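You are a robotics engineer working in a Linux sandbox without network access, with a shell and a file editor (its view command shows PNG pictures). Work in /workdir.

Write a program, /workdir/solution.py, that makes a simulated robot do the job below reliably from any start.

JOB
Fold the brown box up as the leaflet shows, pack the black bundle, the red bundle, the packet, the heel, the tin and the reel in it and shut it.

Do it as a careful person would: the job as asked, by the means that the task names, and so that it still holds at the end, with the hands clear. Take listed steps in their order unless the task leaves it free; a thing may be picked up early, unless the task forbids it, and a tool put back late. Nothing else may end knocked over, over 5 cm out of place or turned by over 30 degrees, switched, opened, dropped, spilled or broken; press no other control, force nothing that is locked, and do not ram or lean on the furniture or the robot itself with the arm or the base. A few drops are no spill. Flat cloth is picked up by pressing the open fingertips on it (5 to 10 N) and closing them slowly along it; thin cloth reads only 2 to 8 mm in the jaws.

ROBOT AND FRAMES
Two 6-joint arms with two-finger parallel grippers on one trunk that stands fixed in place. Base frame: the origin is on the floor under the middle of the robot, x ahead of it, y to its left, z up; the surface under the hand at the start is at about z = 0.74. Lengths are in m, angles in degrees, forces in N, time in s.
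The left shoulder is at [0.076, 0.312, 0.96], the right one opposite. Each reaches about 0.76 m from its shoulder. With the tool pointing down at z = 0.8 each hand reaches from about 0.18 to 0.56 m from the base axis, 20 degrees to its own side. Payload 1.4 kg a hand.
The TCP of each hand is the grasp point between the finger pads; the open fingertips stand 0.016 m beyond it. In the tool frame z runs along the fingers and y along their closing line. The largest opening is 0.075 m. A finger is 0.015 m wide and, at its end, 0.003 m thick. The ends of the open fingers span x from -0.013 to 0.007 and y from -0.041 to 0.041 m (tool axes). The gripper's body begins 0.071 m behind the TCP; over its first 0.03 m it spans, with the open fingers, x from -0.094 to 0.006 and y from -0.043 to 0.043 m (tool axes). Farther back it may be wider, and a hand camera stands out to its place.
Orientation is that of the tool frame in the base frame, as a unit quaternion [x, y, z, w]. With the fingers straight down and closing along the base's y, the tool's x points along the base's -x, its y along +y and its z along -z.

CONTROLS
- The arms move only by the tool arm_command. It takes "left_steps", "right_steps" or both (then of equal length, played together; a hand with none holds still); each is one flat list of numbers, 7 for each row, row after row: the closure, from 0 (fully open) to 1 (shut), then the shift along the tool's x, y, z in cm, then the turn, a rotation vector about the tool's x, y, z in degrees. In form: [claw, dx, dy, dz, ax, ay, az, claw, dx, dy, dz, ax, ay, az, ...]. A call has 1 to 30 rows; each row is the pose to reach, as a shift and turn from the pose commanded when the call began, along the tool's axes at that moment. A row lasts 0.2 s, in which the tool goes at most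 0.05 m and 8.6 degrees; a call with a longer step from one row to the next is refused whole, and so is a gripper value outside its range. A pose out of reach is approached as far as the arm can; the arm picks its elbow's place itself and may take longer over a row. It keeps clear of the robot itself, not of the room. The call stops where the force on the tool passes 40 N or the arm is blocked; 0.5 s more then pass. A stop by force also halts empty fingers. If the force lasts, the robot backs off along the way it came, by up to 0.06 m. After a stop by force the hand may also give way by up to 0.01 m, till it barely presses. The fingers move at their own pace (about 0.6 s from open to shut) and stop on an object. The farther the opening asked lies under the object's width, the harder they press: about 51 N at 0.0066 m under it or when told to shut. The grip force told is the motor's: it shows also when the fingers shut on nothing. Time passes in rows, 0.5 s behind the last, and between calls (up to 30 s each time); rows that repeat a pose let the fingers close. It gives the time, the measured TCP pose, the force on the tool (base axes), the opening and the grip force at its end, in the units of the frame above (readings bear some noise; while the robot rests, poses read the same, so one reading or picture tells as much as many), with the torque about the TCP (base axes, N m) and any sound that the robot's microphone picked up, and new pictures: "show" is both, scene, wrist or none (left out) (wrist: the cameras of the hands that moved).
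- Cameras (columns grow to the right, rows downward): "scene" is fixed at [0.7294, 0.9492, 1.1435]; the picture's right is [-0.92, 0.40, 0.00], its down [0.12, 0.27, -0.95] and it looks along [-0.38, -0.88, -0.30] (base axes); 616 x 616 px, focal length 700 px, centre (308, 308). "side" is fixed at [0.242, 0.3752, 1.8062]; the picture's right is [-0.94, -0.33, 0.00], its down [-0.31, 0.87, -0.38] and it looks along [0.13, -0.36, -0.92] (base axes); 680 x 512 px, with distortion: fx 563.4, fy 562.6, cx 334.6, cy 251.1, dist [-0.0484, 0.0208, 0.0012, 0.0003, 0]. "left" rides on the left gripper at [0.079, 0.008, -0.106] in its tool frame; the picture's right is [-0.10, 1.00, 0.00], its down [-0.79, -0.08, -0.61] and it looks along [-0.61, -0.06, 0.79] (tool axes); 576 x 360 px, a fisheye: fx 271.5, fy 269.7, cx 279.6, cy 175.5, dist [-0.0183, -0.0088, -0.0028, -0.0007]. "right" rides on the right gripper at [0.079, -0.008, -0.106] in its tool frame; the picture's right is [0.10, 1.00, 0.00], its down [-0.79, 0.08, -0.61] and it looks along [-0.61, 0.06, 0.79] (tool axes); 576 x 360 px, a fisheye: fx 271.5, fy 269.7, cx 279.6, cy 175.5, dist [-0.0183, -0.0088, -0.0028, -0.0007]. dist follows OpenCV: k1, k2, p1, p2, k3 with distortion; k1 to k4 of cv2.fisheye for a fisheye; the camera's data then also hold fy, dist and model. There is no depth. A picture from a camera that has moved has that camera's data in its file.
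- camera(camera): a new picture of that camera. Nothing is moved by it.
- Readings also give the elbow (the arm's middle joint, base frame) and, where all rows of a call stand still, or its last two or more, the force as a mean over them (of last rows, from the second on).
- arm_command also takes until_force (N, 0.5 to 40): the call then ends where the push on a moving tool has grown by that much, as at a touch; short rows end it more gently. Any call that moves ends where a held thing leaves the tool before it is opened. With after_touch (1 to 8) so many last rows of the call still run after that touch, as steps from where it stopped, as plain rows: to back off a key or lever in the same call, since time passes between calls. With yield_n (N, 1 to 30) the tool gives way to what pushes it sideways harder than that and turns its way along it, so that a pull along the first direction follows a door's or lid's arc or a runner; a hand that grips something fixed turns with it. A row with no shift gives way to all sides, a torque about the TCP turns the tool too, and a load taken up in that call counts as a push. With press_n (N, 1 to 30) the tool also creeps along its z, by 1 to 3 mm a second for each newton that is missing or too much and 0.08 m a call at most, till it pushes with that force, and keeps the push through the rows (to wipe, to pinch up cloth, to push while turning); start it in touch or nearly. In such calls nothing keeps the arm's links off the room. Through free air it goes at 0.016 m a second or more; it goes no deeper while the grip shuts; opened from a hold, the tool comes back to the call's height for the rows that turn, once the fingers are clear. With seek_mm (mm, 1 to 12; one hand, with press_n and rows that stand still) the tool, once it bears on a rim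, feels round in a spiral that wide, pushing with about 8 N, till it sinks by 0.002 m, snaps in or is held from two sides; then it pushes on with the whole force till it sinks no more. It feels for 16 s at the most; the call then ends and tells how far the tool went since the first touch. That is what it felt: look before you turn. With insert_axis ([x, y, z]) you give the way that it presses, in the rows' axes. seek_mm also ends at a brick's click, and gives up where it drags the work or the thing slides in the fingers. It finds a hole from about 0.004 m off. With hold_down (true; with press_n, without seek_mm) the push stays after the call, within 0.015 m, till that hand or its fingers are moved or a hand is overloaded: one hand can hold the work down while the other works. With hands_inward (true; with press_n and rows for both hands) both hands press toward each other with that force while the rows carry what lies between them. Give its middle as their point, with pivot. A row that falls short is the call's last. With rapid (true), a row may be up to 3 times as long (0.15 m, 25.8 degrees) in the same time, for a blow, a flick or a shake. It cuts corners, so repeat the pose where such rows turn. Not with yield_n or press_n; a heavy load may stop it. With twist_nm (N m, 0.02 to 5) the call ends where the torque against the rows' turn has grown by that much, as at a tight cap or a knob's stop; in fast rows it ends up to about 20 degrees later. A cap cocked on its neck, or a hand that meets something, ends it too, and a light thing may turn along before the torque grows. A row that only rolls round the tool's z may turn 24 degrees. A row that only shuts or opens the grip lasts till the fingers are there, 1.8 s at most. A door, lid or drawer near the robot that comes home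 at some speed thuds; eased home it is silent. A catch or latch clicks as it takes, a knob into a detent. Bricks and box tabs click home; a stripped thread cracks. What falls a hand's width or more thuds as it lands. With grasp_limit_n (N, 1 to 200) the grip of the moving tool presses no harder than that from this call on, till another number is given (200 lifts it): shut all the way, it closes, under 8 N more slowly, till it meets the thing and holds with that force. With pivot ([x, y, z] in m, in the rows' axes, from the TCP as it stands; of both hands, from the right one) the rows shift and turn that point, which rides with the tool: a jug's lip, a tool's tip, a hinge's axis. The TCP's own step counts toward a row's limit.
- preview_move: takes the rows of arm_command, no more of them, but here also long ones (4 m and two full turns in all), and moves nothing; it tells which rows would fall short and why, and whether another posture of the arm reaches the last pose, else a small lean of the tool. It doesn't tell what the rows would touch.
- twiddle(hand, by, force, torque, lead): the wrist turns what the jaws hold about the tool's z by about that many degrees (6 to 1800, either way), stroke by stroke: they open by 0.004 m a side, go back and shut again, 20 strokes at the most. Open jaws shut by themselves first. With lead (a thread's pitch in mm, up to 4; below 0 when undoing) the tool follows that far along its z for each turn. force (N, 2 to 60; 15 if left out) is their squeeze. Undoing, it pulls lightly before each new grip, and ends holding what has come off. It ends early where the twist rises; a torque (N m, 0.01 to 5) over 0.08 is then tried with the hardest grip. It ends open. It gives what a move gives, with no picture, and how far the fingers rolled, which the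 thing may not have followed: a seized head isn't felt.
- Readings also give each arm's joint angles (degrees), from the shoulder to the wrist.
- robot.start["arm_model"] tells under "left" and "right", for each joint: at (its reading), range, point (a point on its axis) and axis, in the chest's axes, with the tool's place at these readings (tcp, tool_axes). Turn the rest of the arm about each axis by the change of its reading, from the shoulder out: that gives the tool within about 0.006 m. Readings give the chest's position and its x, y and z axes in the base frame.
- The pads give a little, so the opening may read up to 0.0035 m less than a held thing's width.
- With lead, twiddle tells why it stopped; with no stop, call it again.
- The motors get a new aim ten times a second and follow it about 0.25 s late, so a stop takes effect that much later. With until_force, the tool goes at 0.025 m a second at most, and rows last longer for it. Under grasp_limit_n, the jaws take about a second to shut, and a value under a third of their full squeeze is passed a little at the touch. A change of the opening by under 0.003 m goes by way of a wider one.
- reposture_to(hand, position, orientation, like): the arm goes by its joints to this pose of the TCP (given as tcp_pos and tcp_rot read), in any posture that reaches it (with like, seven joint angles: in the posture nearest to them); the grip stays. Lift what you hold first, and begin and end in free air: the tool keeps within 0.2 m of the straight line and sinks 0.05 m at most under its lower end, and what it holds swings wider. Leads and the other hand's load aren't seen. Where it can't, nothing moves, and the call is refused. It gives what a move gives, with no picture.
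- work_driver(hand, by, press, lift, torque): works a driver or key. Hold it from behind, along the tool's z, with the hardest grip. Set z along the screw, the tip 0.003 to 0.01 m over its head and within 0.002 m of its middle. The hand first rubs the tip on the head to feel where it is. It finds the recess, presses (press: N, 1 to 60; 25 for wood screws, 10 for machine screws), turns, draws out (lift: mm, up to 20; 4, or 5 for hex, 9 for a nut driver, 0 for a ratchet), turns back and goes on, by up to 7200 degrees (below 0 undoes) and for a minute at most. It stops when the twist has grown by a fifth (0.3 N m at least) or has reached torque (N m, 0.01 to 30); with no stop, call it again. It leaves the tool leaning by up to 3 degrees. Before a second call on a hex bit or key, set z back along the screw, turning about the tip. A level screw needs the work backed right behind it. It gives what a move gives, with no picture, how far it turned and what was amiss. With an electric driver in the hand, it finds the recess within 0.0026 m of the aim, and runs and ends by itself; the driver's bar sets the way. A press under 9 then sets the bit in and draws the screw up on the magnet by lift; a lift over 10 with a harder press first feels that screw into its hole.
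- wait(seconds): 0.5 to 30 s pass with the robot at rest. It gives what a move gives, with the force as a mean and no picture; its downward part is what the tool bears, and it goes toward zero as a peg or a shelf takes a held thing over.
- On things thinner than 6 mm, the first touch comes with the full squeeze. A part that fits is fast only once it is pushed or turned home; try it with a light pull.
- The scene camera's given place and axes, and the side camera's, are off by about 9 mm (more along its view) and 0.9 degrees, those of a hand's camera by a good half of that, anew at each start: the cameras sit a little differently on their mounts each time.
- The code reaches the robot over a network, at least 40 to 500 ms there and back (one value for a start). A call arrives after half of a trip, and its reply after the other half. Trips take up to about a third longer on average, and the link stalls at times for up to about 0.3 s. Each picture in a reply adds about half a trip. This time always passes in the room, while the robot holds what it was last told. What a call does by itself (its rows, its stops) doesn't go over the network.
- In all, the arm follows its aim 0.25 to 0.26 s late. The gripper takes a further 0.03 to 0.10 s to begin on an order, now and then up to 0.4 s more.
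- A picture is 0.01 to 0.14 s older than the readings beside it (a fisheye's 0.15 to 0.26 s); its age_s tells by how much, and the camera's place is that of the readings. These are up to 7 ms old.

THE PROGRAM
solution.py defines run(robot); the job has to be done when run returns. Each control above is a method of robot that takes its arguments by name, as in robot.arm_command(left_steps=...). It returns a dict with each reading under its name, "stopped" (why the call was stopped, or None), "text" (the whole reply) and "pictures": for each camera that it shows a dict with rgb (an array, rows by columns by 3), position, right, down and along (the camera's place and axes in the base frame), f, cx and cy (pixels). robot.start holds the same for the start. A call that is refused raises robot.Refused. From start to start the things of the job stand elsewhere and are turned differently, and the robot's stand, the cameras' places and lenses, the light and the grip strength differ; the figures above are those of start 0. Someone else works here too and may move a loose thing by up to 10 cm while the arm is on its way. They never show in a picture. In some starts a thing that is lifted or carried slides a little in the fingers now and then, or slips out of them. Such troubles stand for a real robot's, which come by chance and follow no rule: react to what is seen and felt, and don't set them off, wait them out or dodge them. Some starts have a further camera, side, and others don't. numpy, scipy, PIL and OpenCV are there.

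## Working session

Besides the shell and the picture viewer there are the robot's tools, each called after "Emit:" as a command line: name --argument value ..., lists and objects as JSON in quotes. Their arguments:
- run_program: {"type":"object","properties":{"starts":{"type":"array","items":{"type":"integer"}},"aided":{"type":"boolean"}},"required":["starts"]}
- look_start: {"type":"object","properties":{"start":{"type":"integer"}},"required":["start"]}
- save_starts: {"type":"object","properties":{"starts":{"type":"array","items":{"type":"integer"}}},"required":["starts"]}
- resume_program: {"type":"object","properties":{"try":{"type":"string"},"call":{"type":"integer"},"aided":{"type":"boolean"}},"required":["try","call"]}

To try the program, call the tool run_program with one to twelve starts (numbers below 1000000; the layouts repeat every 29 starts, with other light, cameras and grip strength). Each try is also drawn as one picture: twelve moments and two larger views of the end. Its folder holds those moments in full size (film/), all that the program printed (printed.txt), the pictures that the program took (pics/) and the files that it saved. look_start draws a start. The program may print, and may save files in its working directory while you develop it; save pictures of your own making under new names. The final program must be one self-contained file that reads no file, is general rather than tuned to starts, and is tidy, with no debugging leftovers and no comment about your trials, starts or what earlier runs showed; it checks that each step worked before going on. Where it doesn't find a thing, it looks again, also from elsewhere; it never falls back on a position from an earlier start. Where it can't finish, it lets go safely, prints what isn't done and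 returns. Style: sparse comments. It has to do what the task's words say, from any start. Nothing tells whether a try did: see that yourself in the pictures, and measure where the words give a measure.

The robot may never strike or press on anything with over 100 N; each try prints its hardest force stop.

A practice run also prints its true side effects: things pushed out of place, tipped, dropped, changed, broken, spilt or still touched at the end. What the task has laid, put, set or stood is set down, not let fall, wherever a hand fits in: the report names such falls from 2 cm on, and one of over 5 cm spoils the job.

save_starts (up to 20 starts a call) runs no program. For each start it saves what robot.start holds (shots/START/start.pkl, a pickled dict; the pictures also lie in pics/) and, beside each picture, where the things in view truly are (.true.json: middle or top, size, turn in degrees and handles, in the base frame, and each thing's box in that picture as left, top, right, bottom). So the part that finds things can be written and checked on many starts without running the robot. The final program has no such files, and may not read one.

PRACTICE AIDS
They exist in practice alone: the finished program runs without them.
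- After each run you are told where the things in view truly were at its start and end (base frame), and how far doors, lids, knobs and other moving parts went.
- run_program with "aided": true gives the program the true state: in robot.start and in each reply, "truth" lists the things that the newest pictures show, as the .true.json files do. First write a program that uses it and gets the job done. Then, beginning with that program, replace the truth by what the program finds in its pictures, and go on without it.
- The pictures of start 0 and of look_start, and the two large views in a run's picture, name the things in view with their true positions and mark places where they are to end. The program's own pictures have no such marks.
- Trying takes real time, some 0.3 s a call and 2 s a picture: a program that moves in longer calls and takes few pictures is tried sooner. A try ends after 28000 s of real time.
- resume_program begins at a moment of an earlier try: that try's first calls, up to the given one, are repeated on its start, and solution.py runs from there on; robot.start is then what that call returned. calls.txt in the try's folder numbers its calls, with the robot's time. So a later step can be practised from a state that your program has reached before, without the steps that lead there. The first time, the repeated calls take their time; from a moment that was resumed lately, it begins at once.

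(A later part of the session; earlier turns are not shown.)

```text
truly, at the start (base frame, m): brown box middle [0.421, -0.015, 0.741], turned -104.0 degrees; black bundle middle [0.346, 0.269, 0.75], turned 101.0 degrees; brown box inside top [0.423, -0.015, 0.743], turned -104.0 degrees; red bundle middle [0.406, -0.342, 0.75], turned 6.0 degrees; packet middle [0.383, 0.193, 0.751], turned -18.0 degrees; heel middle [0.567, -0.279, 0.751], turned 172.0 degrees; tin middle [0.67, -0.285, 0.75], turned -42.0 degrees; reel middle [0.65, 0.134, 0.755], turned 91.0 degrees; brown box left front ear middle [0.351, 0.138, 0.741], turned to -0.0 degrees (shut 90.0, open 0.0); brown box wall top middle [0.293, 0.017, 0.741], turned to -0.0 degrees (shut 90.0, open 0.0); brown box front wall middle [0.32, 0.01, 0.741], turned to -0.0 degrees (shut 90.0, open 0.0); brown box right side middle [0.389, -0.142, 0.741], turned to 0.0 degrees (shut 90.0, open 0.0); brown box inner wall middle [0.267, 0.024, 0.741], turned to -0.0 degrees (shut 90.0, open 0.0); brown box right front ear middle [0.288, -0.117, 0.741], turned to -0.0 degrees (shut 90.0, open 0.0); brown box left side middle [0.453, 0.113, 0.741], turned to 0.0 degrees (shut 90.0, open 0.0); brown box right back ear middle [0.49, -0.167, 0.741], turned to 0.0 degrees (shut 90.0, open 0.0)
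truly, at the end (base frame, m): brown box middle [0.395, -0.014, 0.741], turned -68.0 degrees; black bundle middle [0.39, 0.014, 0.753], turned 111.0 degrees; brown box inside top [0.396, -0.014, 0.743], turned -68.0 degrees; red bundle middle [0.405, -0.028, 0.753], turned 110.0 degrees; packet middle [0.344, 0.039, 0.754], turned 22.0 degrees; heel middle [0.39, -0.093, 0.754], turned -161.0 degrees; tin middle [0.446, -0.069, 0.753], turned 49.0 degrees; reel middle [0.399, 0.061, 0.758], turned -40.0 degrees; brown box left side middle [0.354, 0.084, 0.766], turned to 89.7 degrees (shut 90.0, open 0.0); brown box left lid wing middle [0.36, 0.082, 0.768], turned to 90.8 degrees (shut 90.0, open 0.0); brown box wall top middle [0.324, -0.043, 0.791], turned to 80.8 degrees (shut 90.0, open 0.0); brown box right side middle [0.435, -0.113, 0.766], turned to 90.0 degrees (shut 90.0, open 0.0); brown box right lid wing middle [0.438, -0.107, 0.768], turned to 91.4 degrees (shut 90.0, open 0.0); brown box left back ear middle [0.435, 0.088, 0.766], turned to 89.8 degrees (shut 90.0, open 0.0); brown box front wall middle [0.321, -0.045, 0.766], turned to 89.5 degrees (shut 90.0, open 0.0); brown box inner wall middle [0.328, -0.042, 0.768], turned to 98.3 degrees (shut 90.0, open 0.0)
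truly, parts that move: brown box left front ear turns from 90 (shut) to 0 (open) degrees: -0 at the start, -35.8 to 149.5 on the way, 89.6 at the end; brown box wall top turns from 90 (shut) to 0 (open) degrees: -0 at the start, -0 to 98.6 on the way, 80.8 at the end; brown box front wall turns from 90 (shut) to 0 (open) degrees: -0 at the start, -0 to 90.6 on the way, 89.5 at the end; brown box right side turns from 90 (shut) to 0 (open) degrees: 0 at the start, 0 to 139.4 on the way, 90 at the end; brown box inner wall turns from 90 (shut) to 0 (open) degrees: -0 at the start, -0 to 109.4 on the way, 98.3 at the end; brown box right front ear turns from 90 (shut) to 0 (open) degrees: -0 at the start, -10.1 to 151 on the way, 89.6 at the end; brown box left side turns from 90 (shut) to 0 (open) degrees: 0 at the start, 0 to 148.5 on the way, 89.7 at the end; brown box right back ear turns from 90 (shut) to 0 (open) degrees: 0 at the start, -10.1 to 170 on the way, 95.9 at the end
END ok back=nan lid=nan flap=nan
calls 657 pics 212 real 1674 cpu 51 start 15:14:19

start 27830: the program ran to its end; ended at 1280 s after 675 calls; force stops 0; side effects: none; picture: runs/103_start27830/film.png
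truly, at the start (base frame, m): brown box middle [0.377, -0.077, 0.741], turned -73.0 degrees; black bundle middle [0.255, 0.158, 0.75], turned 124.0 degrees; brown box inside top [0.378, -0.077, 0.743], turned -73.0 degrees; red bundle middle [0.264, -0.337, 0.75], turned 143.0 degrees; packet middle [0.587, 0.159, 0.751], turned -19.0 degrees; heel middle [0.612, -0.233, 0.751], turned -81.0 degrees; tin middle [0.554, -0.32, 0.75], turned 46.0 degrees; reel middle [0.39, 0.211, 0.755], turned -130.0 degrees; brown box left front ear middle [0.238, 0.018, 0.741], turned to -0.0 degrees (shut 90.0, open 0.0); brown box left side middle [0.339, 0.048, 0.741], turned to 0.0 degrees (shut 90.0, open 0.0); brown box right front ear middle [0.314, -0.233, 0.741], turned to -0.0 degrees (shut 90.0, open 0.0); brown box front wall middle [0.277, -0.107, 0.741], turned to -0.0 degrees (shut 90.0, open 0.0); brown box left back ear middle [0.438, 0.078, 0.741], turned to 0.0 degrees (shut 90.0, open 0.0); brown box wall top middle [0.251, -0.115, 0.741], turned to -0.0 degrees (shut 90.0, open 0.0); brown box right side middle [0.414, -0.203, 0.741], turned to 0.0 degrees (shut 90.0, open 0.0); brown box inner wall middle [0.224, -0.123, 0.741], turned to -0.0 degrees (shut 90.0, open 0.0)
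truly, at the end (base frame, m): brown box middle [0.391, -0.02, 0.741], turned -67.0 degrees; black bundle middle [0.391, 0.009, 0.753], turned 110.0 degrees; brown box inside top [0.393, -0.019, 0.743], turned -67.0 degrees; red bundle middle [0.408, -0.032, 0.753], turned -68.0 degrees; packet middle [0.345, 0.036, 0.754], turned 22.0 degrees; heel middle [0.394, -0.095, 0.754], turned 23.0 degrees; tin middle [0.451, -0.072, 0.753], turned 138.0 degrees; brown box left lid wing middle [0.356, 0.075, 0.77], turned to 91.3 degrees (shut 90.0, open 0.0); brown box left side middle [0.35, 0.078, 0.766], turned to 89.5 degrees (shut 90.0, open 0.0); brown box wall top middle [0.321, -0.049, 0.791], turned to 81.2 degrees (shut 90.0, open 0.0); brown box right side middle [0.433, -0.118, 0.766], turned to 89.5 degrees (shut 90.0, open 0.0); brown box right lid wing middle [0.435, -0.112, 0.77], turned to 90.5 degrees (shut 90.0, open 0.0); brown box left back ear middle [0.43, 0.083, 0.766], turned to 89.6 degrees (shut 90.0, open 0.0); brown box front wall middle [0.318, -0.051, 0.766], turned to 89.5 degrees (shut 90.0, open 0.0); brown box inner wall middle [0.325, -0.048, 0.767], turned to 97.9 degrees (shut 90.0, open 0.0); brown box lid flap middle [0.329, -0.046, 0.766], turned to 85.8 degrees (shut 90.0, open 0.0)
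truly, parts that move: brown box left front ear turns from 90 (shut) to 0 (open) degrees: -0 at the start, -53.6 to 152.4 on the way, 89.6 at the end; brown box left side turns from 90 (shut) to 0 (open) degrees: 0 at the start, 0 to 153.2 on the way, 89.5 at the end; brown box right front ear turns from 90 (shut) to 0 (open) degrees: -0 at the start, -21.6 to 147.6 on the way, 89.6 at the end; brown box front wall turns from 90 (shut) to 0 (open) degrees: -0 at the start, -0 to 90.6 on the way, 89.5 at the end; brown box left back ear turns from 90 (shut) to 0 (open) degrees: 0 at the start, -53.6 to 164 on the way, 89.6 at the end; brown box wall top turns from 90 (shut) to 0 (open) degrees: -0 at the start, -0 to 97.8 on the way, 81.2 at the end; brown box right side turns from 90 (shut) to 0 (open) degrees: 0 at the start, 0 to 143.8 on the way, 89.5 at the end; brown box inner wall turns from 90 (shut) to 0 (open) degrees: -0 at the start, -0 to 109.8 on the way, 97.9 at the end
END ok back=nan lid=nan flap=86
calls 675 pics 220 real 1660 cpu 52 start 15:13:52

start 28905: the program ran to its end; ended at 1992 s after 1176 calls; force stops 1, the hardest at 40 N; side effects: none; picture: runs/103_start28905/film.png
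truly, at the start (base frame, m): brown box middle [0.394, -0.002, 0.741], turned -96.0 degrees; black bundle middle [0.225, 0.202, 0.75], turned 173.0 degrees; brown box inside top [0.396, -0.003, 0.743], turned -96.0 degrees; red bundle middle [0.304, -0.284, 0.75], turned -173.0 degrees; packet middle [0.641, 0.213, 0.751], turned -156.0 degrees; heel middle [0.625, -0.238, 0.751], turned -136.0 degrees; tin middle [0.526, -0.244, 0.75], turned 45.0 degrees; reel middle [0.408, 0.204, 0.755], turned 3.0 degrees; brown box left front ear middle [0.304, 0.139, 0.741], turned to -0.0 degrees (shut 90.0, open 0.0); brown box front wall middle [0.291, 0.009, 0.741], turned to -0.0 degrees (shut 90.0, open 0.0); brown box left side middle [0.408, 0.128, 0.741], turned to 0.0 degrees (shut 90.0, open 0.0); brown box wall top middle [0.263, 0.012, 0.741], turned to -0.0 degrees (shut 90.0, open 0.0); yellow duster middle [0.323, -0.627, 0.74]; brown box inner wall middle [0.236, 0.015, 0.741], turned to -0.0 degrees (shut 90.0, open 0.0); brown box left back ear middle [0.511, 0.117, 0.741], turned to 0.0 degrees (shut 90.0, open 0.0); brown box back wall middle [0.497, -0.013, 0.741], turned to -0.0 degrees (shut 90.0, open 0.0)
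truly, at the end (base frame, m): brown box middle [0.421, 0.002, 0.741], turned -61.0 degrees; black bundle middle [0.375, 0.009, 0.78], turned -61.0 degrees; brown box inside top [0.423, 0.003, 0.743], turned -61.0 degrees; red bundle middle [0.431, -0.01, 0.753], turned -60.0 degrees; packet middle [0.403, 0.064, 0.768], turned -120.0 degrees; heel middle [0.429, -0.076, 0.754], turned 29.0 degrees; tin middle [0.485, -0.041, 0.753], turned 143.0 degrees; reel middle [0.432, 0.1, 0.758], turned -105.0 degrees; brown box left lid wing middle [0.444, 0.13, 0.852], turned to 91.1 degrees (shut 90.0, open 0.0); brown box lid flap middle [0.483, 0.036, 0.92], turned to 94.2 degrees (shut 90.0, open 0.0); brown box right front ear middle [0.392, -0.103, 0.766], turned to 89.6 degrees (shut 90.0, open 0.0); brown box left side middle [0.37, 0.096, 0.766], turned to 89.2 degrees (shut 90.0, open 0.0); brown box left back ear middle [0.45, 0.108, 0.766], turned to 89.3 degrees (shut 90.0, open 0.0); brown box wall top middle [0.355, -0.035, 0.791], turned to 89.3 degrees (shut 90.0, open 0.0); brown box lid middle [0.51, 0.051, 0.852], turned to 49.6 degrees (shut 90.0, open 0.0); brown box right side middle [0.473, -0.092, 0.766], turned to 89.1 degrees (shut 90.0, open 0.0)
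truly, parts that move: brown box left front ear turns from 90 (shut) to 0 (open) degrees: -0 at the start, -50.7 to 151.7 on the way, 89.6 at the end; brown box front wall turns from 90 (shut) to 0 (open) degrees: -0 at the start, -0 to 90.6 on the way, 89.4 at the end; brown box left side turns from 90 (shut) to 0 (open) degrees: 0 at the start, 0 to 152.4 on the way, 89.2 at the end; brown box wall top turns from 90 (shut) to 0 (open) degrees: -0 at the start, -0 to 98.5 on the way, 89.3 at the end; brown box inner wall turns from 90 (shut) to 0 (open) degrees: -0 at the start, -0 to 110.1 on the way, 89.9 at the end; brown box left back ear turns from 90 (shut) to 0 (open) degrees: 0 at the start, -50.7 to 170.7 on the way, 89.3 at the end; brown box back wall turns from 90 (shut) to 0 (open) degrees: -0 at the start, -1 to 90.5 on the way, 86.7 at the end; brown box right front ear turns from 90 (shut) to 0 (open) degrees: -0 at the start, -18.3 to 149.2 on the way, 89.6 at the end
OOPS Failed('the lid does not stay shut') ['stages:2435', 'close:2259', 'ensure:2167']
calls 1176 pics 388 real 2644 cpu 90 start 15:13:28

start 29979: the program ran to its end; ended at 1516 s after 797 calls; force stops 0; side effects: none; picture: runs/103_start29979/film.png
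truly, at the start (base frame, m): brown box middle [0.391, -0.047, 0.741], turned -94.0 degrees; black bundle middle [0.272, 0.169, 0.75], turned -15.0 degrees; brown box inside top [0.393, -0.047, 0.743], turned -94.0 degrees; red bundle middle [0.296, -0.266, 0.75], turned -85.0 degrees; packet middle [0.543, 0.166, 0.751], turned -111.0 degrees; heel middle [0.657, -0.324, 0.751], turned 26.0 degrees; tin middle [0.445, -0.31, 0.75], turned 157.0 degrees; reel middle [0.409, 0.185, 0.755], turned -126.0 degrees; brown box left front ear middle [0.296, 0.092, 0.741], turned to -0.0 degrees (shut 90.0, open 0.0); brown box left side middle [0.401, 0.084, 0.741], turned to 0.0 degrees (shut 90.0, open 0.0); yellow duster middle [0.323, -0.677, 0.74]; brown box front wall middle [0.288, -0.039, 0.741], turned to -0.0 degrees (shut 90.0, open 0.0); brown box wall top middle [0.26, -0.037, 0.741], turned to -0.0 degrees (shut 90.0, open 0.0); brown box inner wall middle [0.233, -0.035, 0.741], turned to -0.0 degrees (shut 90.0, open 0.0); brown box left back ear middle [0.504, 0.076, 0.741], turned to 0.0 degrees (shut 90.0, open 0.0); brown box back wall middle [0.495, -0.054, 0.741], turned to -0.0 degrees (shut 90.0, open 0.0)
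truly, at the end (base frame, m): brown box middle [0.385, -0.019, 0.741], turned -68.0 degrees; black bundle middle [0.38, 0.01, 0.753], turned 109.0 degrees; brown box inside top [0.387, -0.018, 0.743], turned -68.0 degrees; red bundle middle [0.396, -0.03, 0.753], turned -70.0 degrees; packet middle [0.339, 0.037, 0.754], turned -157.0 degrees; heel middle [0.383, -0.093, 0.754], turned -159.0 degrees; tin middle [0.445, -0.069, 0.753], turned -114.0 degrees; reel middle [0.393, 0.055, 0.758], turned -155.0 degrees; brown box right front ear middle [0.343, -0.119, 0.766], turned to 89.6 degrees (shut 90.0, open 0.0); brown box right side middle [0.425, -0.118, 0.766], turned to 89.7 degrees (shut 90.0, open 0.0); brown box right lid wing middle [0.427, -0.112, 0.769], turned to 90.1 degrees (shut 90.0, open 0.0); brown box wall top middle [0.315, -0.047, 0.791], turned to 79.0 degrees (shut 90.0, open 0.0); brown box left side middle [0.346, 0.081, 0.766], turned to 89.7 degrees (shut 90.0, open 0.0); brown box left lid wing middle [0.353, 0.078, 0.769], turned to 91.1 degrees (shut 90.0, open 0.0); brown box front wall middle [0.312, -0.048, 0.766], turned to 89.5 degrees (shut 90.0, open 0.0); brown box left back ear middle [0.427, 0.083, 0.766], turned to 89.7 degrees (shut 90.0, open 0.0)
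truly, parts that move: brown box left front ear turns from 90 (shut) to 0 (open) degrees: -0 at the start, -71.4 to 150.1 on the way, 89.6 at the end; brown box left side turns from 90 (shut) to 0 (open) degrees: 0 at the start, 0 to 158.6 on the way, 89.7 at the end; brown box front wall turns from 90 (shut) to 0 (open) degrees: -0 at the start, -0.1 to 90.6 on the way, 89.5 at the end; brown box wall top turns from 90 (shut) to 0 (open) degrees: -0 at the start, -0 to 98.4 on the way, 79 at the end; brown box inner wall turns from 90 (shut) to 0 (open) degrees: -0 at the start, -0 to 111.5 on the way, 100 at the end; brown box left back ear turns from 90 (shut) to 0 (open) degrees: 0 at the start, -71.3 to 167.1 on the way, 89.7 at the end; brown box back wall turns from 90 (shut) to 0 (open) degrees: -0 at the start, -0.9 to 90.6 on the way, 87.4 at the end; brown box right front ear turns from 90 (shut) to 0 (open) degrees: -0 at the start, -10.9 to 152.7 on the way, 89.6 at the end
END ok back=nan lid=nan flap=nan
calls 797 pics 271 real 1885 cpu 62 start 15:13:53

start 31053: the program ran to its end; ended at 1290 s after 655 calls; force stops 0; side effects: none; picture: runs/103_start31053/film.png
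truly, at the start (base frame, m): brown box middle [0.429, -0.105, 0.741], turned -91.0 degrees; black bundle middle [0.298, 0.128, 0.75], turned 73.0 degrees; brown box inside top [0.431, -0.105, 0.743], turned -91.0 degrees; red bundle middle [0.415, -0.344, 0.75], turned -152.0 degrees; packet middle [0.61, 0.076, 0.751], turned -44.0 degrees; heel middle [0.277, -0.389, 0.751], turned -169.0 degrees; tin middle [0.661, -0.352, 0.75], turned 41.0 degrees; reel middle [0.472, 0.095, 0.755], turned 97.0 degrees; brown box right front ear middle [0.322, -0.233, 0.741], turned to -0.0 degrees (shut 90.0, open 0.0); brown box right side middle [0.427, -0.236, 0.741], turned to 0.0 degrees (shut 90.0, open 0.0); brown box front wall middle [0.326, -0.103, 0.741], turned to -0.0 degrees (shut 90.0, open 0.0); brown box wall top middle [0.298, -0.102, 0.741], turned to -0.0 degrees (shut 90.0, open 0.0); brown box inner wall middle [0.27, -0.101, 0.741], turned to -0.0 degrees (shut 90.0, open 0.0); brown box right back ear middle [0.53, -0.238, 0.741], turned to 0.0 degrees (shut 90.0, open 0.0); brown box back wall middle [0.533, -0.107, 0.741], turned to -0.0 degrees (shut 90.0, open 0.0); brown box left front ear middle [0.327, 0.028, 0.741], turned to -0.0 degrees (shut 90.0, open 0.0)
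truly, at the end (base frame, m): brown box middle [0.389, -0.024, 0.741], turned -66.0 degrees; black bundle middle [0.382, 0.005, 0.753], turned 112.0 degrees; brown box inside top [0.39, -0.023, 0.743], turned -66.0 degrees; red bundle middle [0.4, -0.036, 0.753], turned -68.0 degrees; packet middle [0.34, 0.029, 0.754], turned 23.0 degrees; heel middle [0.387, -0.101, 0.754], turned 26.0 degrees; tin middle [0.442, -0.074, 0.753], turned 132.0 degrees; reel middle [0.394, 0.06, 0.761], turned 28.0 degrees; brown box right front ear middle [0.35, -0.125, 0.766], turned to 89.6 degrees (shut 90.0, open 0.0); brown box left lid wing middle [0.352, 0.071, 0.769], turned to 91.2 degrees (shut 90.0, open 0.0); brown box left side middle [0.346, 0.074, 0.766], turned to 89.6 degrees (shut 90.0, open 0.0); brown box wall top middle [0.319, -0.054, 0.791], turned to 80.9 degrees (shut 90.0, open 0.0); brown box right side middle [0.432, -0.122, 0.766], turned to 89.6 degrees (shut 90.0, open 0.0); brown box right lid wing middle [0.433, -0.115, 0.769], turned to 91.3 degrees (shut 90.0, open 0.0); brown box left back ear middle [0.426, 0.079, 0.766], turned to 91.2 degrees (shut 90.0, open 0.0); brown box front wall middle [0.316, -0.056, 0.766], turned to 89.5 degrees (shut 90.0, open 0.0)
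truly, parts that move: brown box right front ear turns from 90 (shut) to 0 (open) degrees: -0 at the start, -19.6 to 149.8 on the way, 89.6 at the end; brown box right side turns from 90 (shut) to 0 (open) degrees: 0 at the start, 0 to 143.1 on the way, 89.6 at the end; brown box front wall turns from 90 (shut) to 0 (open) degrees: -0 at the start, -0 to 90.6 on the way, 89.5 at the end; brown box wall top turns from 90 (shut) to 0 (open) degrees: -0 at the start, -0 to 98.1 on the way, 80.9 at the end; brown box inner wall turns from 90 (shut) to 0 (open) degrees: -0 at the start, -0 to 110.3 on the way, 98.2 at the end; brown box right back ear turns from 90 (shut) to 0 (open) degrees: 0 at the start, -19.5 to 165.8 on the way, 93.2 at the end; brown box back wall turns from 90 (shut) to 0 (open) degrees: -0 at the start, -0.8 to 90.8 on the way, 87.5 at the end; brown box left front ear turns from 90 (shut) to 0 (open) degrees: -0 at the start, -57.4 to 151.1 on the way, 89.6 at the end
END ok back=nan lid=nan flap=nan
calls 655 pics 219 real 1674 cpu 49 start 15:13:53

start 32127: the program ran to its end; ended at 1273 s after 650 calls; force stops 1, the hardest at 40 N; side effects: none; picture: runs/103_start32127/film.png
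truly, at the start (base frame, m): brown box middle [0.415, 0.074, 0.741], turned -76.0 degrees; black bundle middle [0.276, 0.288, 0.75], turned -34.0 degrees; brown box inside top [0.417, 0.074, 0.743], turned -76.0 degrees; red bundle middle [0.341, -0.175, 0.75], turned -180.0 degrees; packet middle [0.5, 0.29, 0.751], turned -10.0 degrees; heel middle [0.636, -0.108, 0.751], turned 171.0 degrees; tin middle [0.53, -0.162, 0.75], turned -157.0 degrees; reel middle [0.613, 0.323, 0.755], turned 99.0 degrees; yellow duster middle [0.373, -0.577, 0.74]; brown box left side middle [0.384, 0.201, 0.741], turned to 0.0 degrees (shut 90.0, open 0.0); brown box left front ear middle [0.282, 0.176, 0.741], turned to -0.0 degrees (shut 90.0, open 0.0); brown box left back ear middle [0.484, 0.225, 0.741], turned to 0.0 degrees (shut 90.0, open 0.0); brown box front wall middle [0.314, 0.049, 0.741], turned to -0.0 degrees (shut 90.0, open 0.0); brown box wall top middle [0.287, 0.043, 0.741], turned to -0.0 degrees (shut 90.0, open 0.0); brown box inner wall middle [0.26, 0.036, 0.741], turned to -0.0 degrees (shut 90.0, open 0.0); brown box back wall middle [0.516, 0.098, 0.741], turned to -0.0 degrees (shut 90.0, open 0.0)
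truly, at the end (base frame, m): brown box middle [0.39, 0.001, 0.741], turned -66.0 degrees; black bundle middle [0.383, 0.029, 0.753], turned -66.0 degrees; brown box inside top [0.391, 0.002, 0.743], turned -66.0 degrees; red bundle middle [0.402, -0.013, 0.753], turned 112.0 degrees; packet middle [0.34, 0.054, 0.754], turned 23.0 degrees; heel middle [0.39, -0.073, 0.754], turned -158.0 degrees; tin middle [0.45, -0.047, 0.753], turned -62.0 degrees; reel middle [0.395, 0.077, 0.758], turned 53.0 degrees; brown box right front ear middle [0.352, -0.101, 0.766], turned to 89.6 degrees (shut 90.0, open 0.0); brown box left side middle [0.346, 0.098, 0.766], turned to 89.7 degrees (shut 90.0, open 0.0); brown box left lid wing middle [0.353, 0.096, 0.768], turned to 91.3 degrees (shut 90.0, open 0.0); brown box left back ear middle [0.427, 0.104, 0.766], turned to 89.6 degrees (shut 90.0, open 0.0); brown box right side middle [0.433, -0.096, 0.766], turned to 89.7 degrees (shut 90.0, open 0.0); brown box right lid wing middle [0.435, -0.09, 0.768], turned to 91.0 degrees (shut 90.0, open 0.0); brown box wall top middle [0.32, -0.03, 0.791], turned to 80.0 degrees (shut 90.0, open 0.0); brown box left front ear middle [0.289, 0.041, 0.766], turned to 89.6 degrees (shut 90.0, open 0.0)
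truly, parts that move: brown box left side turns from 90 (shut) to 0 (open) degrees: 0 at the start, 0 to 154.2 on the way, 89.7 at the end; brown box left front ear turns from 90 (shut) to 0 (open) degrees: -0 at the start, -57.3 to 146 on the way, 89.6 at the end; brown box left back ear turns from 90 (shut) to 0 (open) degrees: 0 at the start, -57.3 to 165.4 on the way, 89.6 at the end; brown box front wall turns from 90 (shut) to 0 (open) degrees: -0 at the start, -0 to 90.6 on the way, 89.5 at the end; brown box wall top turns from 90 (shut) to 0 (open) degrees: -0 at the start, -0 to 97.9 on the way, 80 at the end; brown box inner wall turns from 90 (shut) to 0 (open) degrees: -0 at the start, -0 to 110 on the way, 99.1 at the end; brown box back wall turns from 90 (shut) to 0 (open) degrees: -0 at the start, -0.7 to 90.6 on the way, 87.5 at the end; brown box right front ear turns from 90 (shut) to 0 (open) degrees: -0 at the start, -12.4 to 145.7 on the way, 89.6 at the end
END ok back=nan lid=nan flap=nan
calls 650 pics 213 real 1718 cpu 53 start 15:13:27
```

```bash
cd /workdir; cat > t/s.sh <<'E'
s(){ sed -n "/${2:-== stage h}/,/${3:-== stage p}/p" runs/$1/log.txt | grep -vE "^ +fol |^#[0-9]+ (pick|set_down) " | sed 's/stowed False//; s/array//g; s/[][()]//g; s/  */ /g; s/\.,/,/g; s/ bundle//' | cut -c1-${W:-125}; }
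E
. t/s.sh; s 103_start22449 | head -60
```

```text
== stage h at call 442 t None
#445 look aim lr n142 s0.97 box err -3, 1, 0 -0 Lfear=90-5
#448 look aim lr n119 s0.98 box err -1, 1, 0 -0 Lfear=90-4
#448 take_front left g8.7/74.7 355,12 y2 t0 Lbear=95 back=28
#455 look ensure lr n149 s0.99 box err -4, -2, 0 -0 Lfear=90-4
 glance 457 pick black look 0 seen -145, 224, -119 true -143, 225, 10, 151, 0 room 10
 DROPPED black 0.76 464
#464 !! set_down the left hand missed its grip 353,-5 y-23 t0 top=80 inner=98 front=90 Lside=90 Lbear=95 Lfear=90 back=26 Rbe
 RECOVER 464 the left hand missed its grip 'bring', 'set_down', 'check_grip'
#471 look bring lr n147 s0.95 box err -4, -1, 0 0 Lfear=90-5
 find 480 black look 0 seen -56, 159, -166 true -30, 87, 62, 109, 2 
 glance 482 pick black look 0 seen -5, 60, -164 true -30, 87, 62, 109, 2 room 3
 glance 486 pick black look 0 seen None true -15, 57, 19, 15, 90 room False
 find 499 black look 0 seen -14, 70, -171 true -15, 57, 19, 15, 90 
#501 look bring lr n150 s0.99 box err -3, -3, 0 0 Lfear=90-5
 glance 505 drag black look 0 seen -15, 72, -171 true -15, 57, 19, 15, 90 room -7
#510 drag left black g0.2/74.7 360,-33 y-24 t0 
#512 look bring lr n157 s0.93 box err -4, 1, 0 0 Lbear=95+4
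 glance 516 pick black look 0 seen None true -15, 56, 19, 15, 90 room False
 find 529 black look 0 seen 193, -157, 155 true -15, 56, 19, 15, 90 
 glance 531 drag black look 0 seen 172, -101, -138 true -14, 56, 20, 9, 91 room -55
 glance 535 drag black look 0 seen None true -15, 56, 19, 16, 90 room False
#535 drag right black g75.0/74.7 334,-4 y-11 t0 
 find 548 black look 0 seen -63, 79, -156 true -15, 56, 19, 16, 90 
#550 look bring lr n158 s0.99 box err -1, -1, 0 0 Rfear=90-5
 glance 554 drag black look 0 seen None true -15, 56, 19, 16, 90 room False
#554 drag left black g75.0/74.7 334,-4 y-11 t0 
 find 567 black look 0 seen -13, 74, -169 true -15, 56, 19, 16, 90 
#569 look bring lr n157 s0.99 box err -1, -1, 0 1 Rfear=90-5
 glance 573 drag black look 0 seen -13, 74, -169 true -15, 56, 19, 16, 90 room -10
#578 drag left black g0.1/74.7 344,-26 y-11 t0 
#580 look bring lr n146 s1.00 box err -3, 1, 0 -1 
 glance 584 drag black look 0 seen None true -14, 54, 19, 15, 90 room False
#584 drag left black g75.0/74.7 344,-26 y-11 t0 
 packed black in_box False seen False true -14, 54, 19, 90
#587 look aim lr n139 s0.95 box err -4, -1, 0 -0 Lfear=90-4
#590 look aim lr n123 s0.98 box err -1, -2, 0 0 Lfear=90-5
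#590 take_front left g8.6/74.7 340,-24 y-11 t0 Lbear=95 back=14
#597 look ensure lr n148 s0.99 box err -2, -3, 0 -1 top=80+4 Lfear=90-5
 glance 601 pick reel look 0 seen -64, 287, 25 true -65, 283, 15, 130, 0 room 10
 glance 603 pick reel look 0 seen -70, 286, 25 true -65, 283, 15, 130, 0 room 10
#612 look set_down lr n129 s0.96 box err -3, 0, 0 -0 top=80+5 Lfear=90-5
#620 !! set_down the reel stands on something 349,-1 y-23 t0 Lbear=95 Lside=90 Lfear=90 top=80 back=15 Lwing=91 inner=99 fron
 RECOVER 620 the reel stands on something 'bring', 'set_down'
#627 look bring lr n148 s0.97 box err -2, -3, 0 -0 top=80+5 Lfear=90-5
 find 639 reel look 0 seen 51, 80, 25 true 37, 70, 43, 35, 8 stowed True
 packed reel in_box True seen -70. 286. 0. true 37, 70, 43, 8
#639 make_way left packet g74.6/74.7 349,-1 y-23 t0 
 glance 641 drag packet look 0 seen 104, 368, -175 true 108, 363, 11, -176, 0 room -20
#647 drag left packet g59.5/74.7 349,-1 y-23 t0 
 glance 649 pick packet look 0 seen 20, 326, 23 true 24, 321, 11, -158, 0 room 10
 glance 651 pick packet look 0 seen 22, 327, -159 true 24, 321, 11, -158, 0 room 10
#660 look set_down lr n113 s0.93 box err -3, 0, 0 -1 top=80+5 Lfear=90-4
#668 !! set_down the packet stands on something 349,-1 y-24 t0 Lside=90 Lfear=90 top=80 inner=99 front=90 Lbear=95 back=16 Rf
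 RECOVER 668 the packet stands on something 'bring', 'set_down'
#675 look bring lr n158 s0.98 box err -2, -1, 0 0 top=80+6 Lfear=90-5
 find 684 packet look 0 seen -38, 128, 160 true -25, 86, 23, -171, 90 
#686 look bring lr n162 s0.98 box err -2, -2, 0 0 top=80+6 Lfear=90-5
 glance 688 drag packet look 2 seen -23, 86, -171 true -25, 86, 23, -171, 90 room -20
 glance 690 drag packet look 2 seen -24, 88, -171 true -25, 86, 23, -171, 90 room -22
```

```bash
cd /workdir; sed -i 's/(pick|set_down) "/(pick|set_down|look) "/' t/s.sh; . t/s.sh; W=105 s 103_start28905 | head -32; echo; W=105 s 103_start25676 | sed -n '/DROPPED/,$p' | head -50
```

```text
== stage h at call 395 t None
#401 take_front left g8.8/74.6 364,-6 y2 t0 Lbear=101 back=22
 glance 410 pick black look 0 seen -191, 205, -40 true -188, 204, 10, -130, 0 room 10
 DROPPED black 0.63 417
#417 !! set_down the left hand missed its grip 357,-20 y-26 t0 top=79 inner=100 front=90 Lside=90 Lbear=1
 RECOVER 417 the left hand missed its grip 'bring', 'set_down', 'check_grip'
 find 433 black look 0 seen -59, 121, -44 true -54, 85, 49, -99, 44 
 glance 437 drag black look 0 seen -26, 60, 151 true -54, 85, 49, -99, 44 room 8
#437 drag left black g74.6/74.6 357,-20 y-26 t0 
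 glance 441 pick black look 0 seen -63, 87, -16 true -54, 85, 49, -99, 44 room -19
 glance 445 drag black look 0 seen -17, 70, 156 true -54, 85, 49, -99, 44 room -2
 glance 447 drag black look 0 seen -58, 88, -21 true -54, 85, 49, -99, 44 room -20
#453 drag left black g27.6/74.6 390,-59 y-28 t0 
 glance 457 drag black look 0 seen -23, 62, 167 true -42, 71, 43, -99, 35 room 5
#457 drag left black g74.3/74.6 390,-59 y-27 t0 
 glance 461 pick black look 0 seen -31, 67, 168 true -42, 71, 43, -99, 35 room 1
 glance 463 pick black look 0 seen -24, 65, 165 true -42, 71, 43, -99, 35 room 3
#469 !! set_down the left arm cannot reach 394. -48. 826. 390,-57 y-27 t0 Lfear=90 Lside=90 top=80 inner=
 RECOVER 469 the left arm cannot reach 394. -48. 826. 'travel', '_go4', 'go', 'move', 'plan', 'rows'
 find 502 black look 0 seen -31, 78, -29 true -39, 67, 42, -105, 36 
 glance 506 drag black look 0 seen -26, 65, 168 true -39, 67, 42, -105, 36 room 2
#512 drag left black g55.3/74.6 390,-57 y-27 t0 
 glance 516 pick black look 0 seen -22, 53, 164 true -34, 54, 41, -106, 33 room 10
 OFF 520 left 27 mm 3.0 deg 42.6 60.6 60.8 59.5 89.2 -3.5
 OFF 521 left 26 mm 3.1 deg 42.6 59.7 57.4 63.7 89.3 -3. 
 OFF 522 left 24 mm 2.8 deg 42.5 57.3 52.5 70.8 89.2 -3.6
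#522 !! set_down the left arm cannot reach 394. -47. 826. 390,-56 y-27 t0 top=80 Lfear=90 Lside=90 inner=
 RECOVER 522 the left arm cannot reach 394. -47. 826. 'travel', '_go4', 'go', 'move', 'plan', 'rows'
 packed black in_box False seen -22. 53. 0. true -33, 53, 40, 33
#549 take_front left g8.8/74.6 389,-57 y-27 t0 Lbear=100 back=21
 glance 558 pick reel look 0 seen 23, 268, 25 true 28, 264, 15, -24, 0 room 10
 glance 573 pack reel look 0 seen 45, 64, 25 true 44, 64, 18, -119, 0 stowed True room -2

 DROPPED tin 0.53 592
#592 !! set_down the right hand missed its grip 390,-17 y22 t0 Rbear=101 Rside=89 Rfear=90 back=23 top=80
 RECOVER 592 the right hand missed its grip 'bring', 'set_down', 'check_grip'
 find 608 tin look 0 seen 20, -139, -24 true 23, -136, 10, 56, 0 
 glance 610 drag tin look 0 seen 19, -140, -24 true 23, -136, 10, 56, 0 room -8
 OFF 617 right 27 mm 2.7 deg 6. 61.1 46.5 74.9 89.8 -0.3
#617 drag right tin g74.8/2.1 472,-149 y5 t4 
 glance 619 pick tin look 0 seen 1, -283, -24 true 15, -127, -2, 63, 0 room 10
 glance 621 pick tin look 0 seen 4, -284, -24 true 15, -127, -2, 63, 0 room 10
 glance 626 pick tin look 0 seen 5, -281, -24 true 15, -127, -2, 63, 0 room 10
 glance 631 pick tin look 0 seen 1, -285, -24 true 12, -134, 10, 64, 0 room 10
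 OFF 635 right 26 mm 2.4 deg 4. 61.7 59.6 61.1 89.4 -16.2
 OFF 636 right 30 mm 2.8 deg 3.9 59.5 59.5 63.6 89.9 -16.6
 OFF 637 right 28 mm 2.9 deg 3.9 58. 52.9 71.7 90. -15.7
 glance 646 pack tin look 0 seen 8, -131, -109 true 6, -132, 10, 45, 0 room 3
 glance 650 pick tin look 0 seen 7, -131, -109 true 6, -132, 10, 45, 0 room 3
#656 !! set_down the right arm cannot reach 395. -63. 839. 330,-119 y107 t0 Rside=89 Rbear=101 Rfear=90 t
 RECOVER 656 the right arm cannot reach 395. -63. 839. 'travel', '_go4', 'go', 'move', 'plan', 'rows'
 find 680 tin look 0 seen 5, -135, -108 true 4, -136, 10, 48, 0 
 glance 684 pick tin look 0 seen 3, -136, -108 true 4, -136, 10, 48, 0 room 8
#690 !! set_down the right arm cannot reach 394. -63. 841. 330,-119 y107 t0 Rside=89 Rbear=101 Rfear=90 t
 RECOVER 690 the right arm cannot reach 394. -63. 841. 'travel', '_go4', 'go', 'move', 'plan', 'rows'
 find 720 tin look 0 seen 6, -137, -108 true 5, -135, 10, 49, 0 
 glance 724 pick tin look 0 seen 3, -135, -108 true 5, -135, 10, 49, 0 room 6
 OFF 728 right 24 mm 2.6 deg 28.2 66.2 50.3 66.2 89. 8.2
#730 !! set_down the right arm cannot reach 394. -62. 839. 330,-119 y107 t0 Rside=89 Rbear=101 Rfear=90 t
 RECOVER 730 the right arm cannot reach 394. -62. 839. 'travel', '_go4', 'go', 'move', 'plan', 'rows'
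 find 760 tin look 0 seen 8, -139, -108 true 6, -138, 10, 49, 0 
 glance 762 pick tin look 0 seen 5, -137, -108 true 6, -138, 10, 49, 0 room 8
#768 !! set_down the right arm cannot reach 394. -62. 837. 330,-119 y107 t0 Rside=89 Rbear=101 Rfear=90 t
 RECOVER 768 the right arm cannot reach 394. -62. 837. 'travel', '_go4', 'go', 'move', 'plan', 'rows'
 find 798 tin look 0 seen 7, -138, -108 true 5, -137, 10, 50, 0 
 glance 802 pick tin look 0 seen 3, -138, -108 true 5, -137, 10, 50, 0 room 10
#808 !! set_down the right arm cannot reach 394. -62. 840. 330,-119 y107 t0 Rside=89 Rbear=101 Rfear=90 t
 RECOVER 808 the right arm cannot reach 394. -62. 840. 'travel', '_go4', 'go', 'move', 'plan', 'rows'
 find 838 tin look 0 seen 7, -136, -108 true 5, -137, 10, 51, 0 
 glance 842 pick tin look 0 seen 3, -134, -108 true 5, -137, 10, 51, 0 room 6
#848 !! set_down the right arm cannot reach 395. -62. 841. 330,-119 y107 t0 Rside=89 Rbear=101 Rfear=90 t
 RECOVER 848 the right arm cannot reach 395. -62. 841. 'travel', '_go4', 'go', 'move', 'plan', 'rows'
 find 878 tin look 0 seen 6, -138, -108 true 5, -137, 10, 50, 0 
 glance 882 pick tin look 0 seen 3, -135, -108 true 5, -137, 10, 50, 0 room 7
#888 !! set_down the right arm cannot reach 394. -63. 839. 330,-119 y107 t0 Rside=89 Rbear=101 Rfear=90 t
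 RECOVER 888 the right arm cannot reach 394. -63. 839. 'travel', '_go4', 'go', 'move', 'plan', 'rows'
 find 918 tin look 0 seen 7, -137, -108 true 5, -135, 10, 50, 0 
 glance 922 pick tin look 0 seen 2, -134, -108 true 5, -135, 10, 50, 0 room 6
#928 !! set_down the right arm cannot reach 395. -62. 837. 330,-119 y107 t0 Rside=89 Rbear=101 Rfear=90 t
 RECOVER 928 the right arm cannot reach 395. -62. 837. 'travel', '_go4', 'go', 'move', 'plan', 'rows'
 packed tin in_box False seen 2. -134. 0. true 5, -137, 10, 0
 find 961 tin look 0 seen 6, -137, -108 true 5, -137, 10, 50, 0 
#961 !! take_front the right arm cannot reach 436. -160. 832. 330,-119 y107 t0 flap=73 top=80 inner=99 fr
```

```bash
cd /workdir; for d in runs/09[4-9]_* runs/103_*; do [ -f $d/log.txt ] && awk -v d=$d '/DROPPED/{dr=NR} /RECOVER.*set_down.*check_grip/{ if (NR-dr>3) print d, $0}' $d/log.txt; done | cut -c1-100; grep -l "left the tool" runs/103_*/replies.txt | wc -l; grep -h "OFF\|STOP" runs/103_*/log.txt | grep STOP | cut -c1-140
```

```text
runs/099_start20   RECOVER 543 the left hand missed its grip ['bring', 'set_down', 'check_grip']
runs/103_start27830   RECOVER 513 the right hand missed its grip ['bring', 'set_down', 'check_grip']
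8
   STOP 207 ['right'] stopped in row 2 (right hand): the force on the tool passed its limit at 40 N (t [ 452. -152.    3.]
   STOP 153 ['left'] stopped in row 2 (left hand): the force on the tool passed its limit at 40 N (th [450. 171.   3.]
   STOP 168 ['left'] stopped in row 3 (left hand): the held thing left the tool; the commanded pose i [456. 152.   3.]
   STOP 218 ['right', 'left'] stopped in row 7 (right hand): the force on the tool passed its limit at 40 N (t [ 364. -146.    6.] [353.  85
   STOP 153 ['left'] stopped in row 2 (left hand): the force on the tool passed its limit at 40 N (th [455. 147.   3.]
   STOP 305 ['left'] stopped in row 2 (left hand): the held thing left the tool; the commanded pose i [301.  23.  28.]
   STOP 308 ['left'] stopped in row 3 (left hand): the held thing left the tool; the commanded pose i [296.  27.   8.]
   STOP 129 ['left'] stopped in row 3 (left hand): the held thing left the tool; the commanded pose i [455.  99.   5.]
   STOP 181 ['right'] stopped in row 2 (right hand): the force on the tool passed its limit at 40 N (t [ 442. -167.    4.]
   STOP 290 ['left'] stopped in row 2 (left hand): the held thing left the tool; the commanded pose i [297. -17.  28.]
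   STOP 292 ['left'] stopped in row 3 (left hand): the held thing left the tool; the commanded pose i [294. -16.  19.]
   STOP 186 ['right'] stopped in row 3 (right hand): the force on the tool passed its limit at 40 N (t [ 459. -140.    7.]
   STOP 308 ['left'] stopped in row 2 (left hand): the held thing left the tool; the commanded pose i [304.   2.  29.]
   STOP 313 ['left'] stopped in row 3 (left hand): the held thing left the tool; the commanded pose i [301.   0.  24.]
   STOP 314 ['left', 'right'] stopped in row 2 (left hand): the held thing left the tool; the commanded pose i [301.   0.  19.] [ 392. -118.
   STOP 133 ['left'] stopped in row 3 (left hand): the held thing left the tool; the commanded pose i [460. 122.   9.]
   STOP 150 ['left'] stopped in row 4 (left hand): the held thing left the tool; the commanded pose i [463. 122.  14.]
   STOP 312 ['left'] stopped in row 2 (left hand): the held thing left the tool; the commanded pose i [302.  -4.  31.]
   STOP 191 ['right'] stopped in row 3 (right hand): the held thing left the tool; the commanded pose  [ 453. -170.    3.]
   STOP 192 ['left', 'right'] stopped in row 2 (right hand): the held thing left the tool; the commanded pose  [353.  26.   5.] [ 453. -172.
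   STOP 512 ['right'] stopped in row 12 (right hand): the held thing left the tool; the commanded pose [410. -45.  81.]
   STOP 192 ['right'] stopped in row 2 (right hand): the force on the tool passed its limit at 40 N (t [ 452. -157.    4.]
   STOP 156 ['left'] stopped in row 3 (left hand): the held thing left the tool; the commanded pose i [457. 107.   4.]
   STOP 347 ['left'] stopped in row 3 (left hand): the held thing left the tool; the commanded pose i [301. -22.  23.]
   STOP 542 ['right'] stopped in row 3 (right hand): the held thing left the tool; the commanded pose  [ 685. -344.   22.]
   STOP 147 ['left'] stopped in row 2 (left hand): the force on the tool passed its limit at 40 N (th [453. 164.   3.]
```

```bash
cd /workdir; . t/s.sh; for r in 20301 29979; do W=100 s 103_start$r | sed -n '/DROPPED/,$p' | grep -v "^ glance.* pack " | head -34; echo; done
```

```text
 DROPPED heel 0.82 516
#516 !! set_down the right hand missed its grip 389,-13 y24 t0 Rfear=90 Rside=89 top=80 inner=99 fro
 RECOVER 516 the right hand missed its grip 'bring', 'set_down', 'check_grip'
 find 532 heel look 0 seen -166, -97, 170 true -164, -98, 24, 66, 85 
 glance 534 drag heel look 1 seen -168, -95, -16 true -164, -98, 24, 66, 85 room -20
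 glance 536 drag heel look 1 seen -164, -95, -14 true -164, -98, 24, 66, 85 room -20
#542 drag right heel g74.5/42.7 389,-13 y25 t0 
 glance 544 pick heel look 1 seen -160, -126, -177 true -162, -125, 24, 89, 85 room 10
 glance 546 pick heel look 1 seen -158, -125, -175 true -162, -125, 24, 89, 85 room 10
#551 topple right heel g74.5/29.7 389,-13 y25 t0 
 glance 556 pick heel look 0 seen -162, -162, -76 true -157, -165, 11, -83, 180 room 10
 glance 560 pick heel look 0 seen None true -157, -165, 11, -83, 180 room False
 find 570 heel look 0 seen 204, 207, -172 true -157, -165, 11, -83, 180 
 glance 574 pick heel look 0 seen None true -157, -165, 11, -83, 180 room False
 find 584 heel look 0 seen -163, -166, 65 true -157, -165, 11, -83, 180 
 glance 586 pick heel look 0 seen -158, -169, -179 true -157, -165, 11, -83, 180 room 10
 glance 590 pick heel look 0 seen None true -157, -165, 11, -83, 180 room False
 find 600 heel look 0 seen 203, 216, -51 true -157, -165, 11, -83, 180 
 glance 604 pick heel look 0 seen None true -157, -165, 11, -83, 180 room False
 find 614 heel look 0 seen -164, -171, 66 true -157, -165, 11, -83, 180 
 glance 618 pick heel look 0 seen None true -157, -165, 11, -83, 180 room False
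 packed heel in_box False seen False true -157, -165, 11, 180
#618 make_way right tin g74.5/75.1 389,-13 y25 t0 
 glance 620 drag tin look 0 seen 169, -305, -25 true 167, -301, 10, 108, 0 room -20
 OFF 623 right 24 mm 2.7 deg 7.9 72.5 44.1 29. 90.2 0.1
#626 drag right tin g74.5/66.6 389,-13 y25 t0 
 glance 628 pick tin look 0 seen 5, -248, -25 true 7, -245, 10, 108, 0 room 10
 glance 630 pick tin look 0 seen 4, -248, -25 true 7, -245, 10, 108, 0 room 10
 packed tin in_box True seen 30. -63. -0. true 27, -63, 13, 0
 find 657 heel look 2 seen -153, -145, -142 true -157, -165, 11, -83, 180 
 glance 661 pick heel look 2 seen None true -157, -165, 11, -83, 180 room False
 find 671 heel look 1 seen 243, 189, -147 true -157, -165, 11, -83, 180 
 glance 675 pick heel look 1 seen None true -157, -165, 11, -83, 180 room False
 find 685 heel look 0 seen -161, -166, -119 true -157, -165, 11, -83, 180 

 DROPPED black 0.29 466
#466 !! set_down the left hand missed its grip 349,-22 y-25 t0 top=79 inner=100 front=90 Lside=90 Lb
 RECOVER 466 the left hand missed its grip 'bring', 'set_down', 'check_grip'
 find 482 black look 0 seen -99, 119, 143 true -110, 131, 38, 64, 34 
 glance 486 drag black look 0 seen -107, 133, 158 true -110, 131, 38, 64, 34 room 0
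 glance 488 drag black look 0 seen -106, 131, 156 true -110, 131, 38, 64, 34 room 0
#491 !! drag the left hand missed its grip 350,-22 y-25 t0 Lfear=90 Lside=90 top=79 front=90 inner=1
 RECOVER 491 the left hand missed its grip 'bring', 'drag', 'check_grip'
 find 507 black look 0 seen -107, 144, 165 true -106, 139, 10, 76, 0 
 glance 509 drag black look 0 seen -108, 141, 166 true -106, 139, 10, 76, 0 room -3
#512 !! drag the left hand missed its grip 350,-21 y-25 t0 Lfear=90 Lside=90 top=79 front=90 inner=1
 RECOVER 512 the left hand missed its grip 'bring', 'drag', 'check_grip'
 find 528 black look 0 seen -106, 143, 166 true -105, 138, 10, 76, 0 
 glance 530 drag black look 0 seen -109, 140, 165 true -105, 138, 10, 76, 0 room -2
#533 !! drag the left hand missed its grip 350,-21 y-26 t0 Lfear=90 Lside=90 top=79 front=90 inner=1
 RECOVER 533 the left hand missed its grip 'bring', 'drag', 'check_grip'
 find 549 black look 0 seen -107, 144, 166 true -108, 137, 10, 77, 0 
 glance 551 drag black look 0 seen -108, 140, 166 true -108, 137, 10, 77, 0 room -3
#554 !! drag the left hand missed its grip 350,-20 y-26 t0 Lfear=90 Lside=90 top=79 front=90 inner=1
 RECOVER 554 the left hand missed its grip 'bring', 'drag', 'check_grip'
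 find 570 black look 0 seen -108, 142, 167 true -107, 136, 10, 77, 0 
 glance 572 drag black look 0 seen -111, 138, 166 true -107, 136, 10, 77, 0 room 0
#575 !! drag the left hand missed its grip 353,-20 y-27 t0 Lfear=90 Lside=90 top=79 front=90 inner=1
 RECOVER 575 the left hand missed its grip 'bring', 'drag', 'check_grip'
 find 591 black look 0 seen -112, 138, 167 true -112, 132, 10, 78, 0 
 glance 593 pick black look 0 seen -113, 136, 167 true -112, 132, 10, 78, 0 room 2
 packed black in_box True seen 7. 16. 0. true 5, 15, 13, 0
 glance 610 pick reel look 0 seen 12, 249, 27 true 14, 251, 15, -79, 0 room 10
 packed reel in_box True seen 34. 67. -0. true 32, 67, 18, 0
#625 make_way left packet g41.3/74.8 354,-21 y-27 t0 
 glance 627 drag packet look 0 seen 79, 252, 96 true 84, 252, 11, -84, 0 room -20
#633 drag left packet g74.9/74.8 354,-21 y-27 t0 
 glance 635 pick packet look 0 seen 30, 236, 97 true 34, 238, 11, -83, 0 room 10
 packed packet in_box True seen -19. 70. 0. true -25, 68, 14, 0
```

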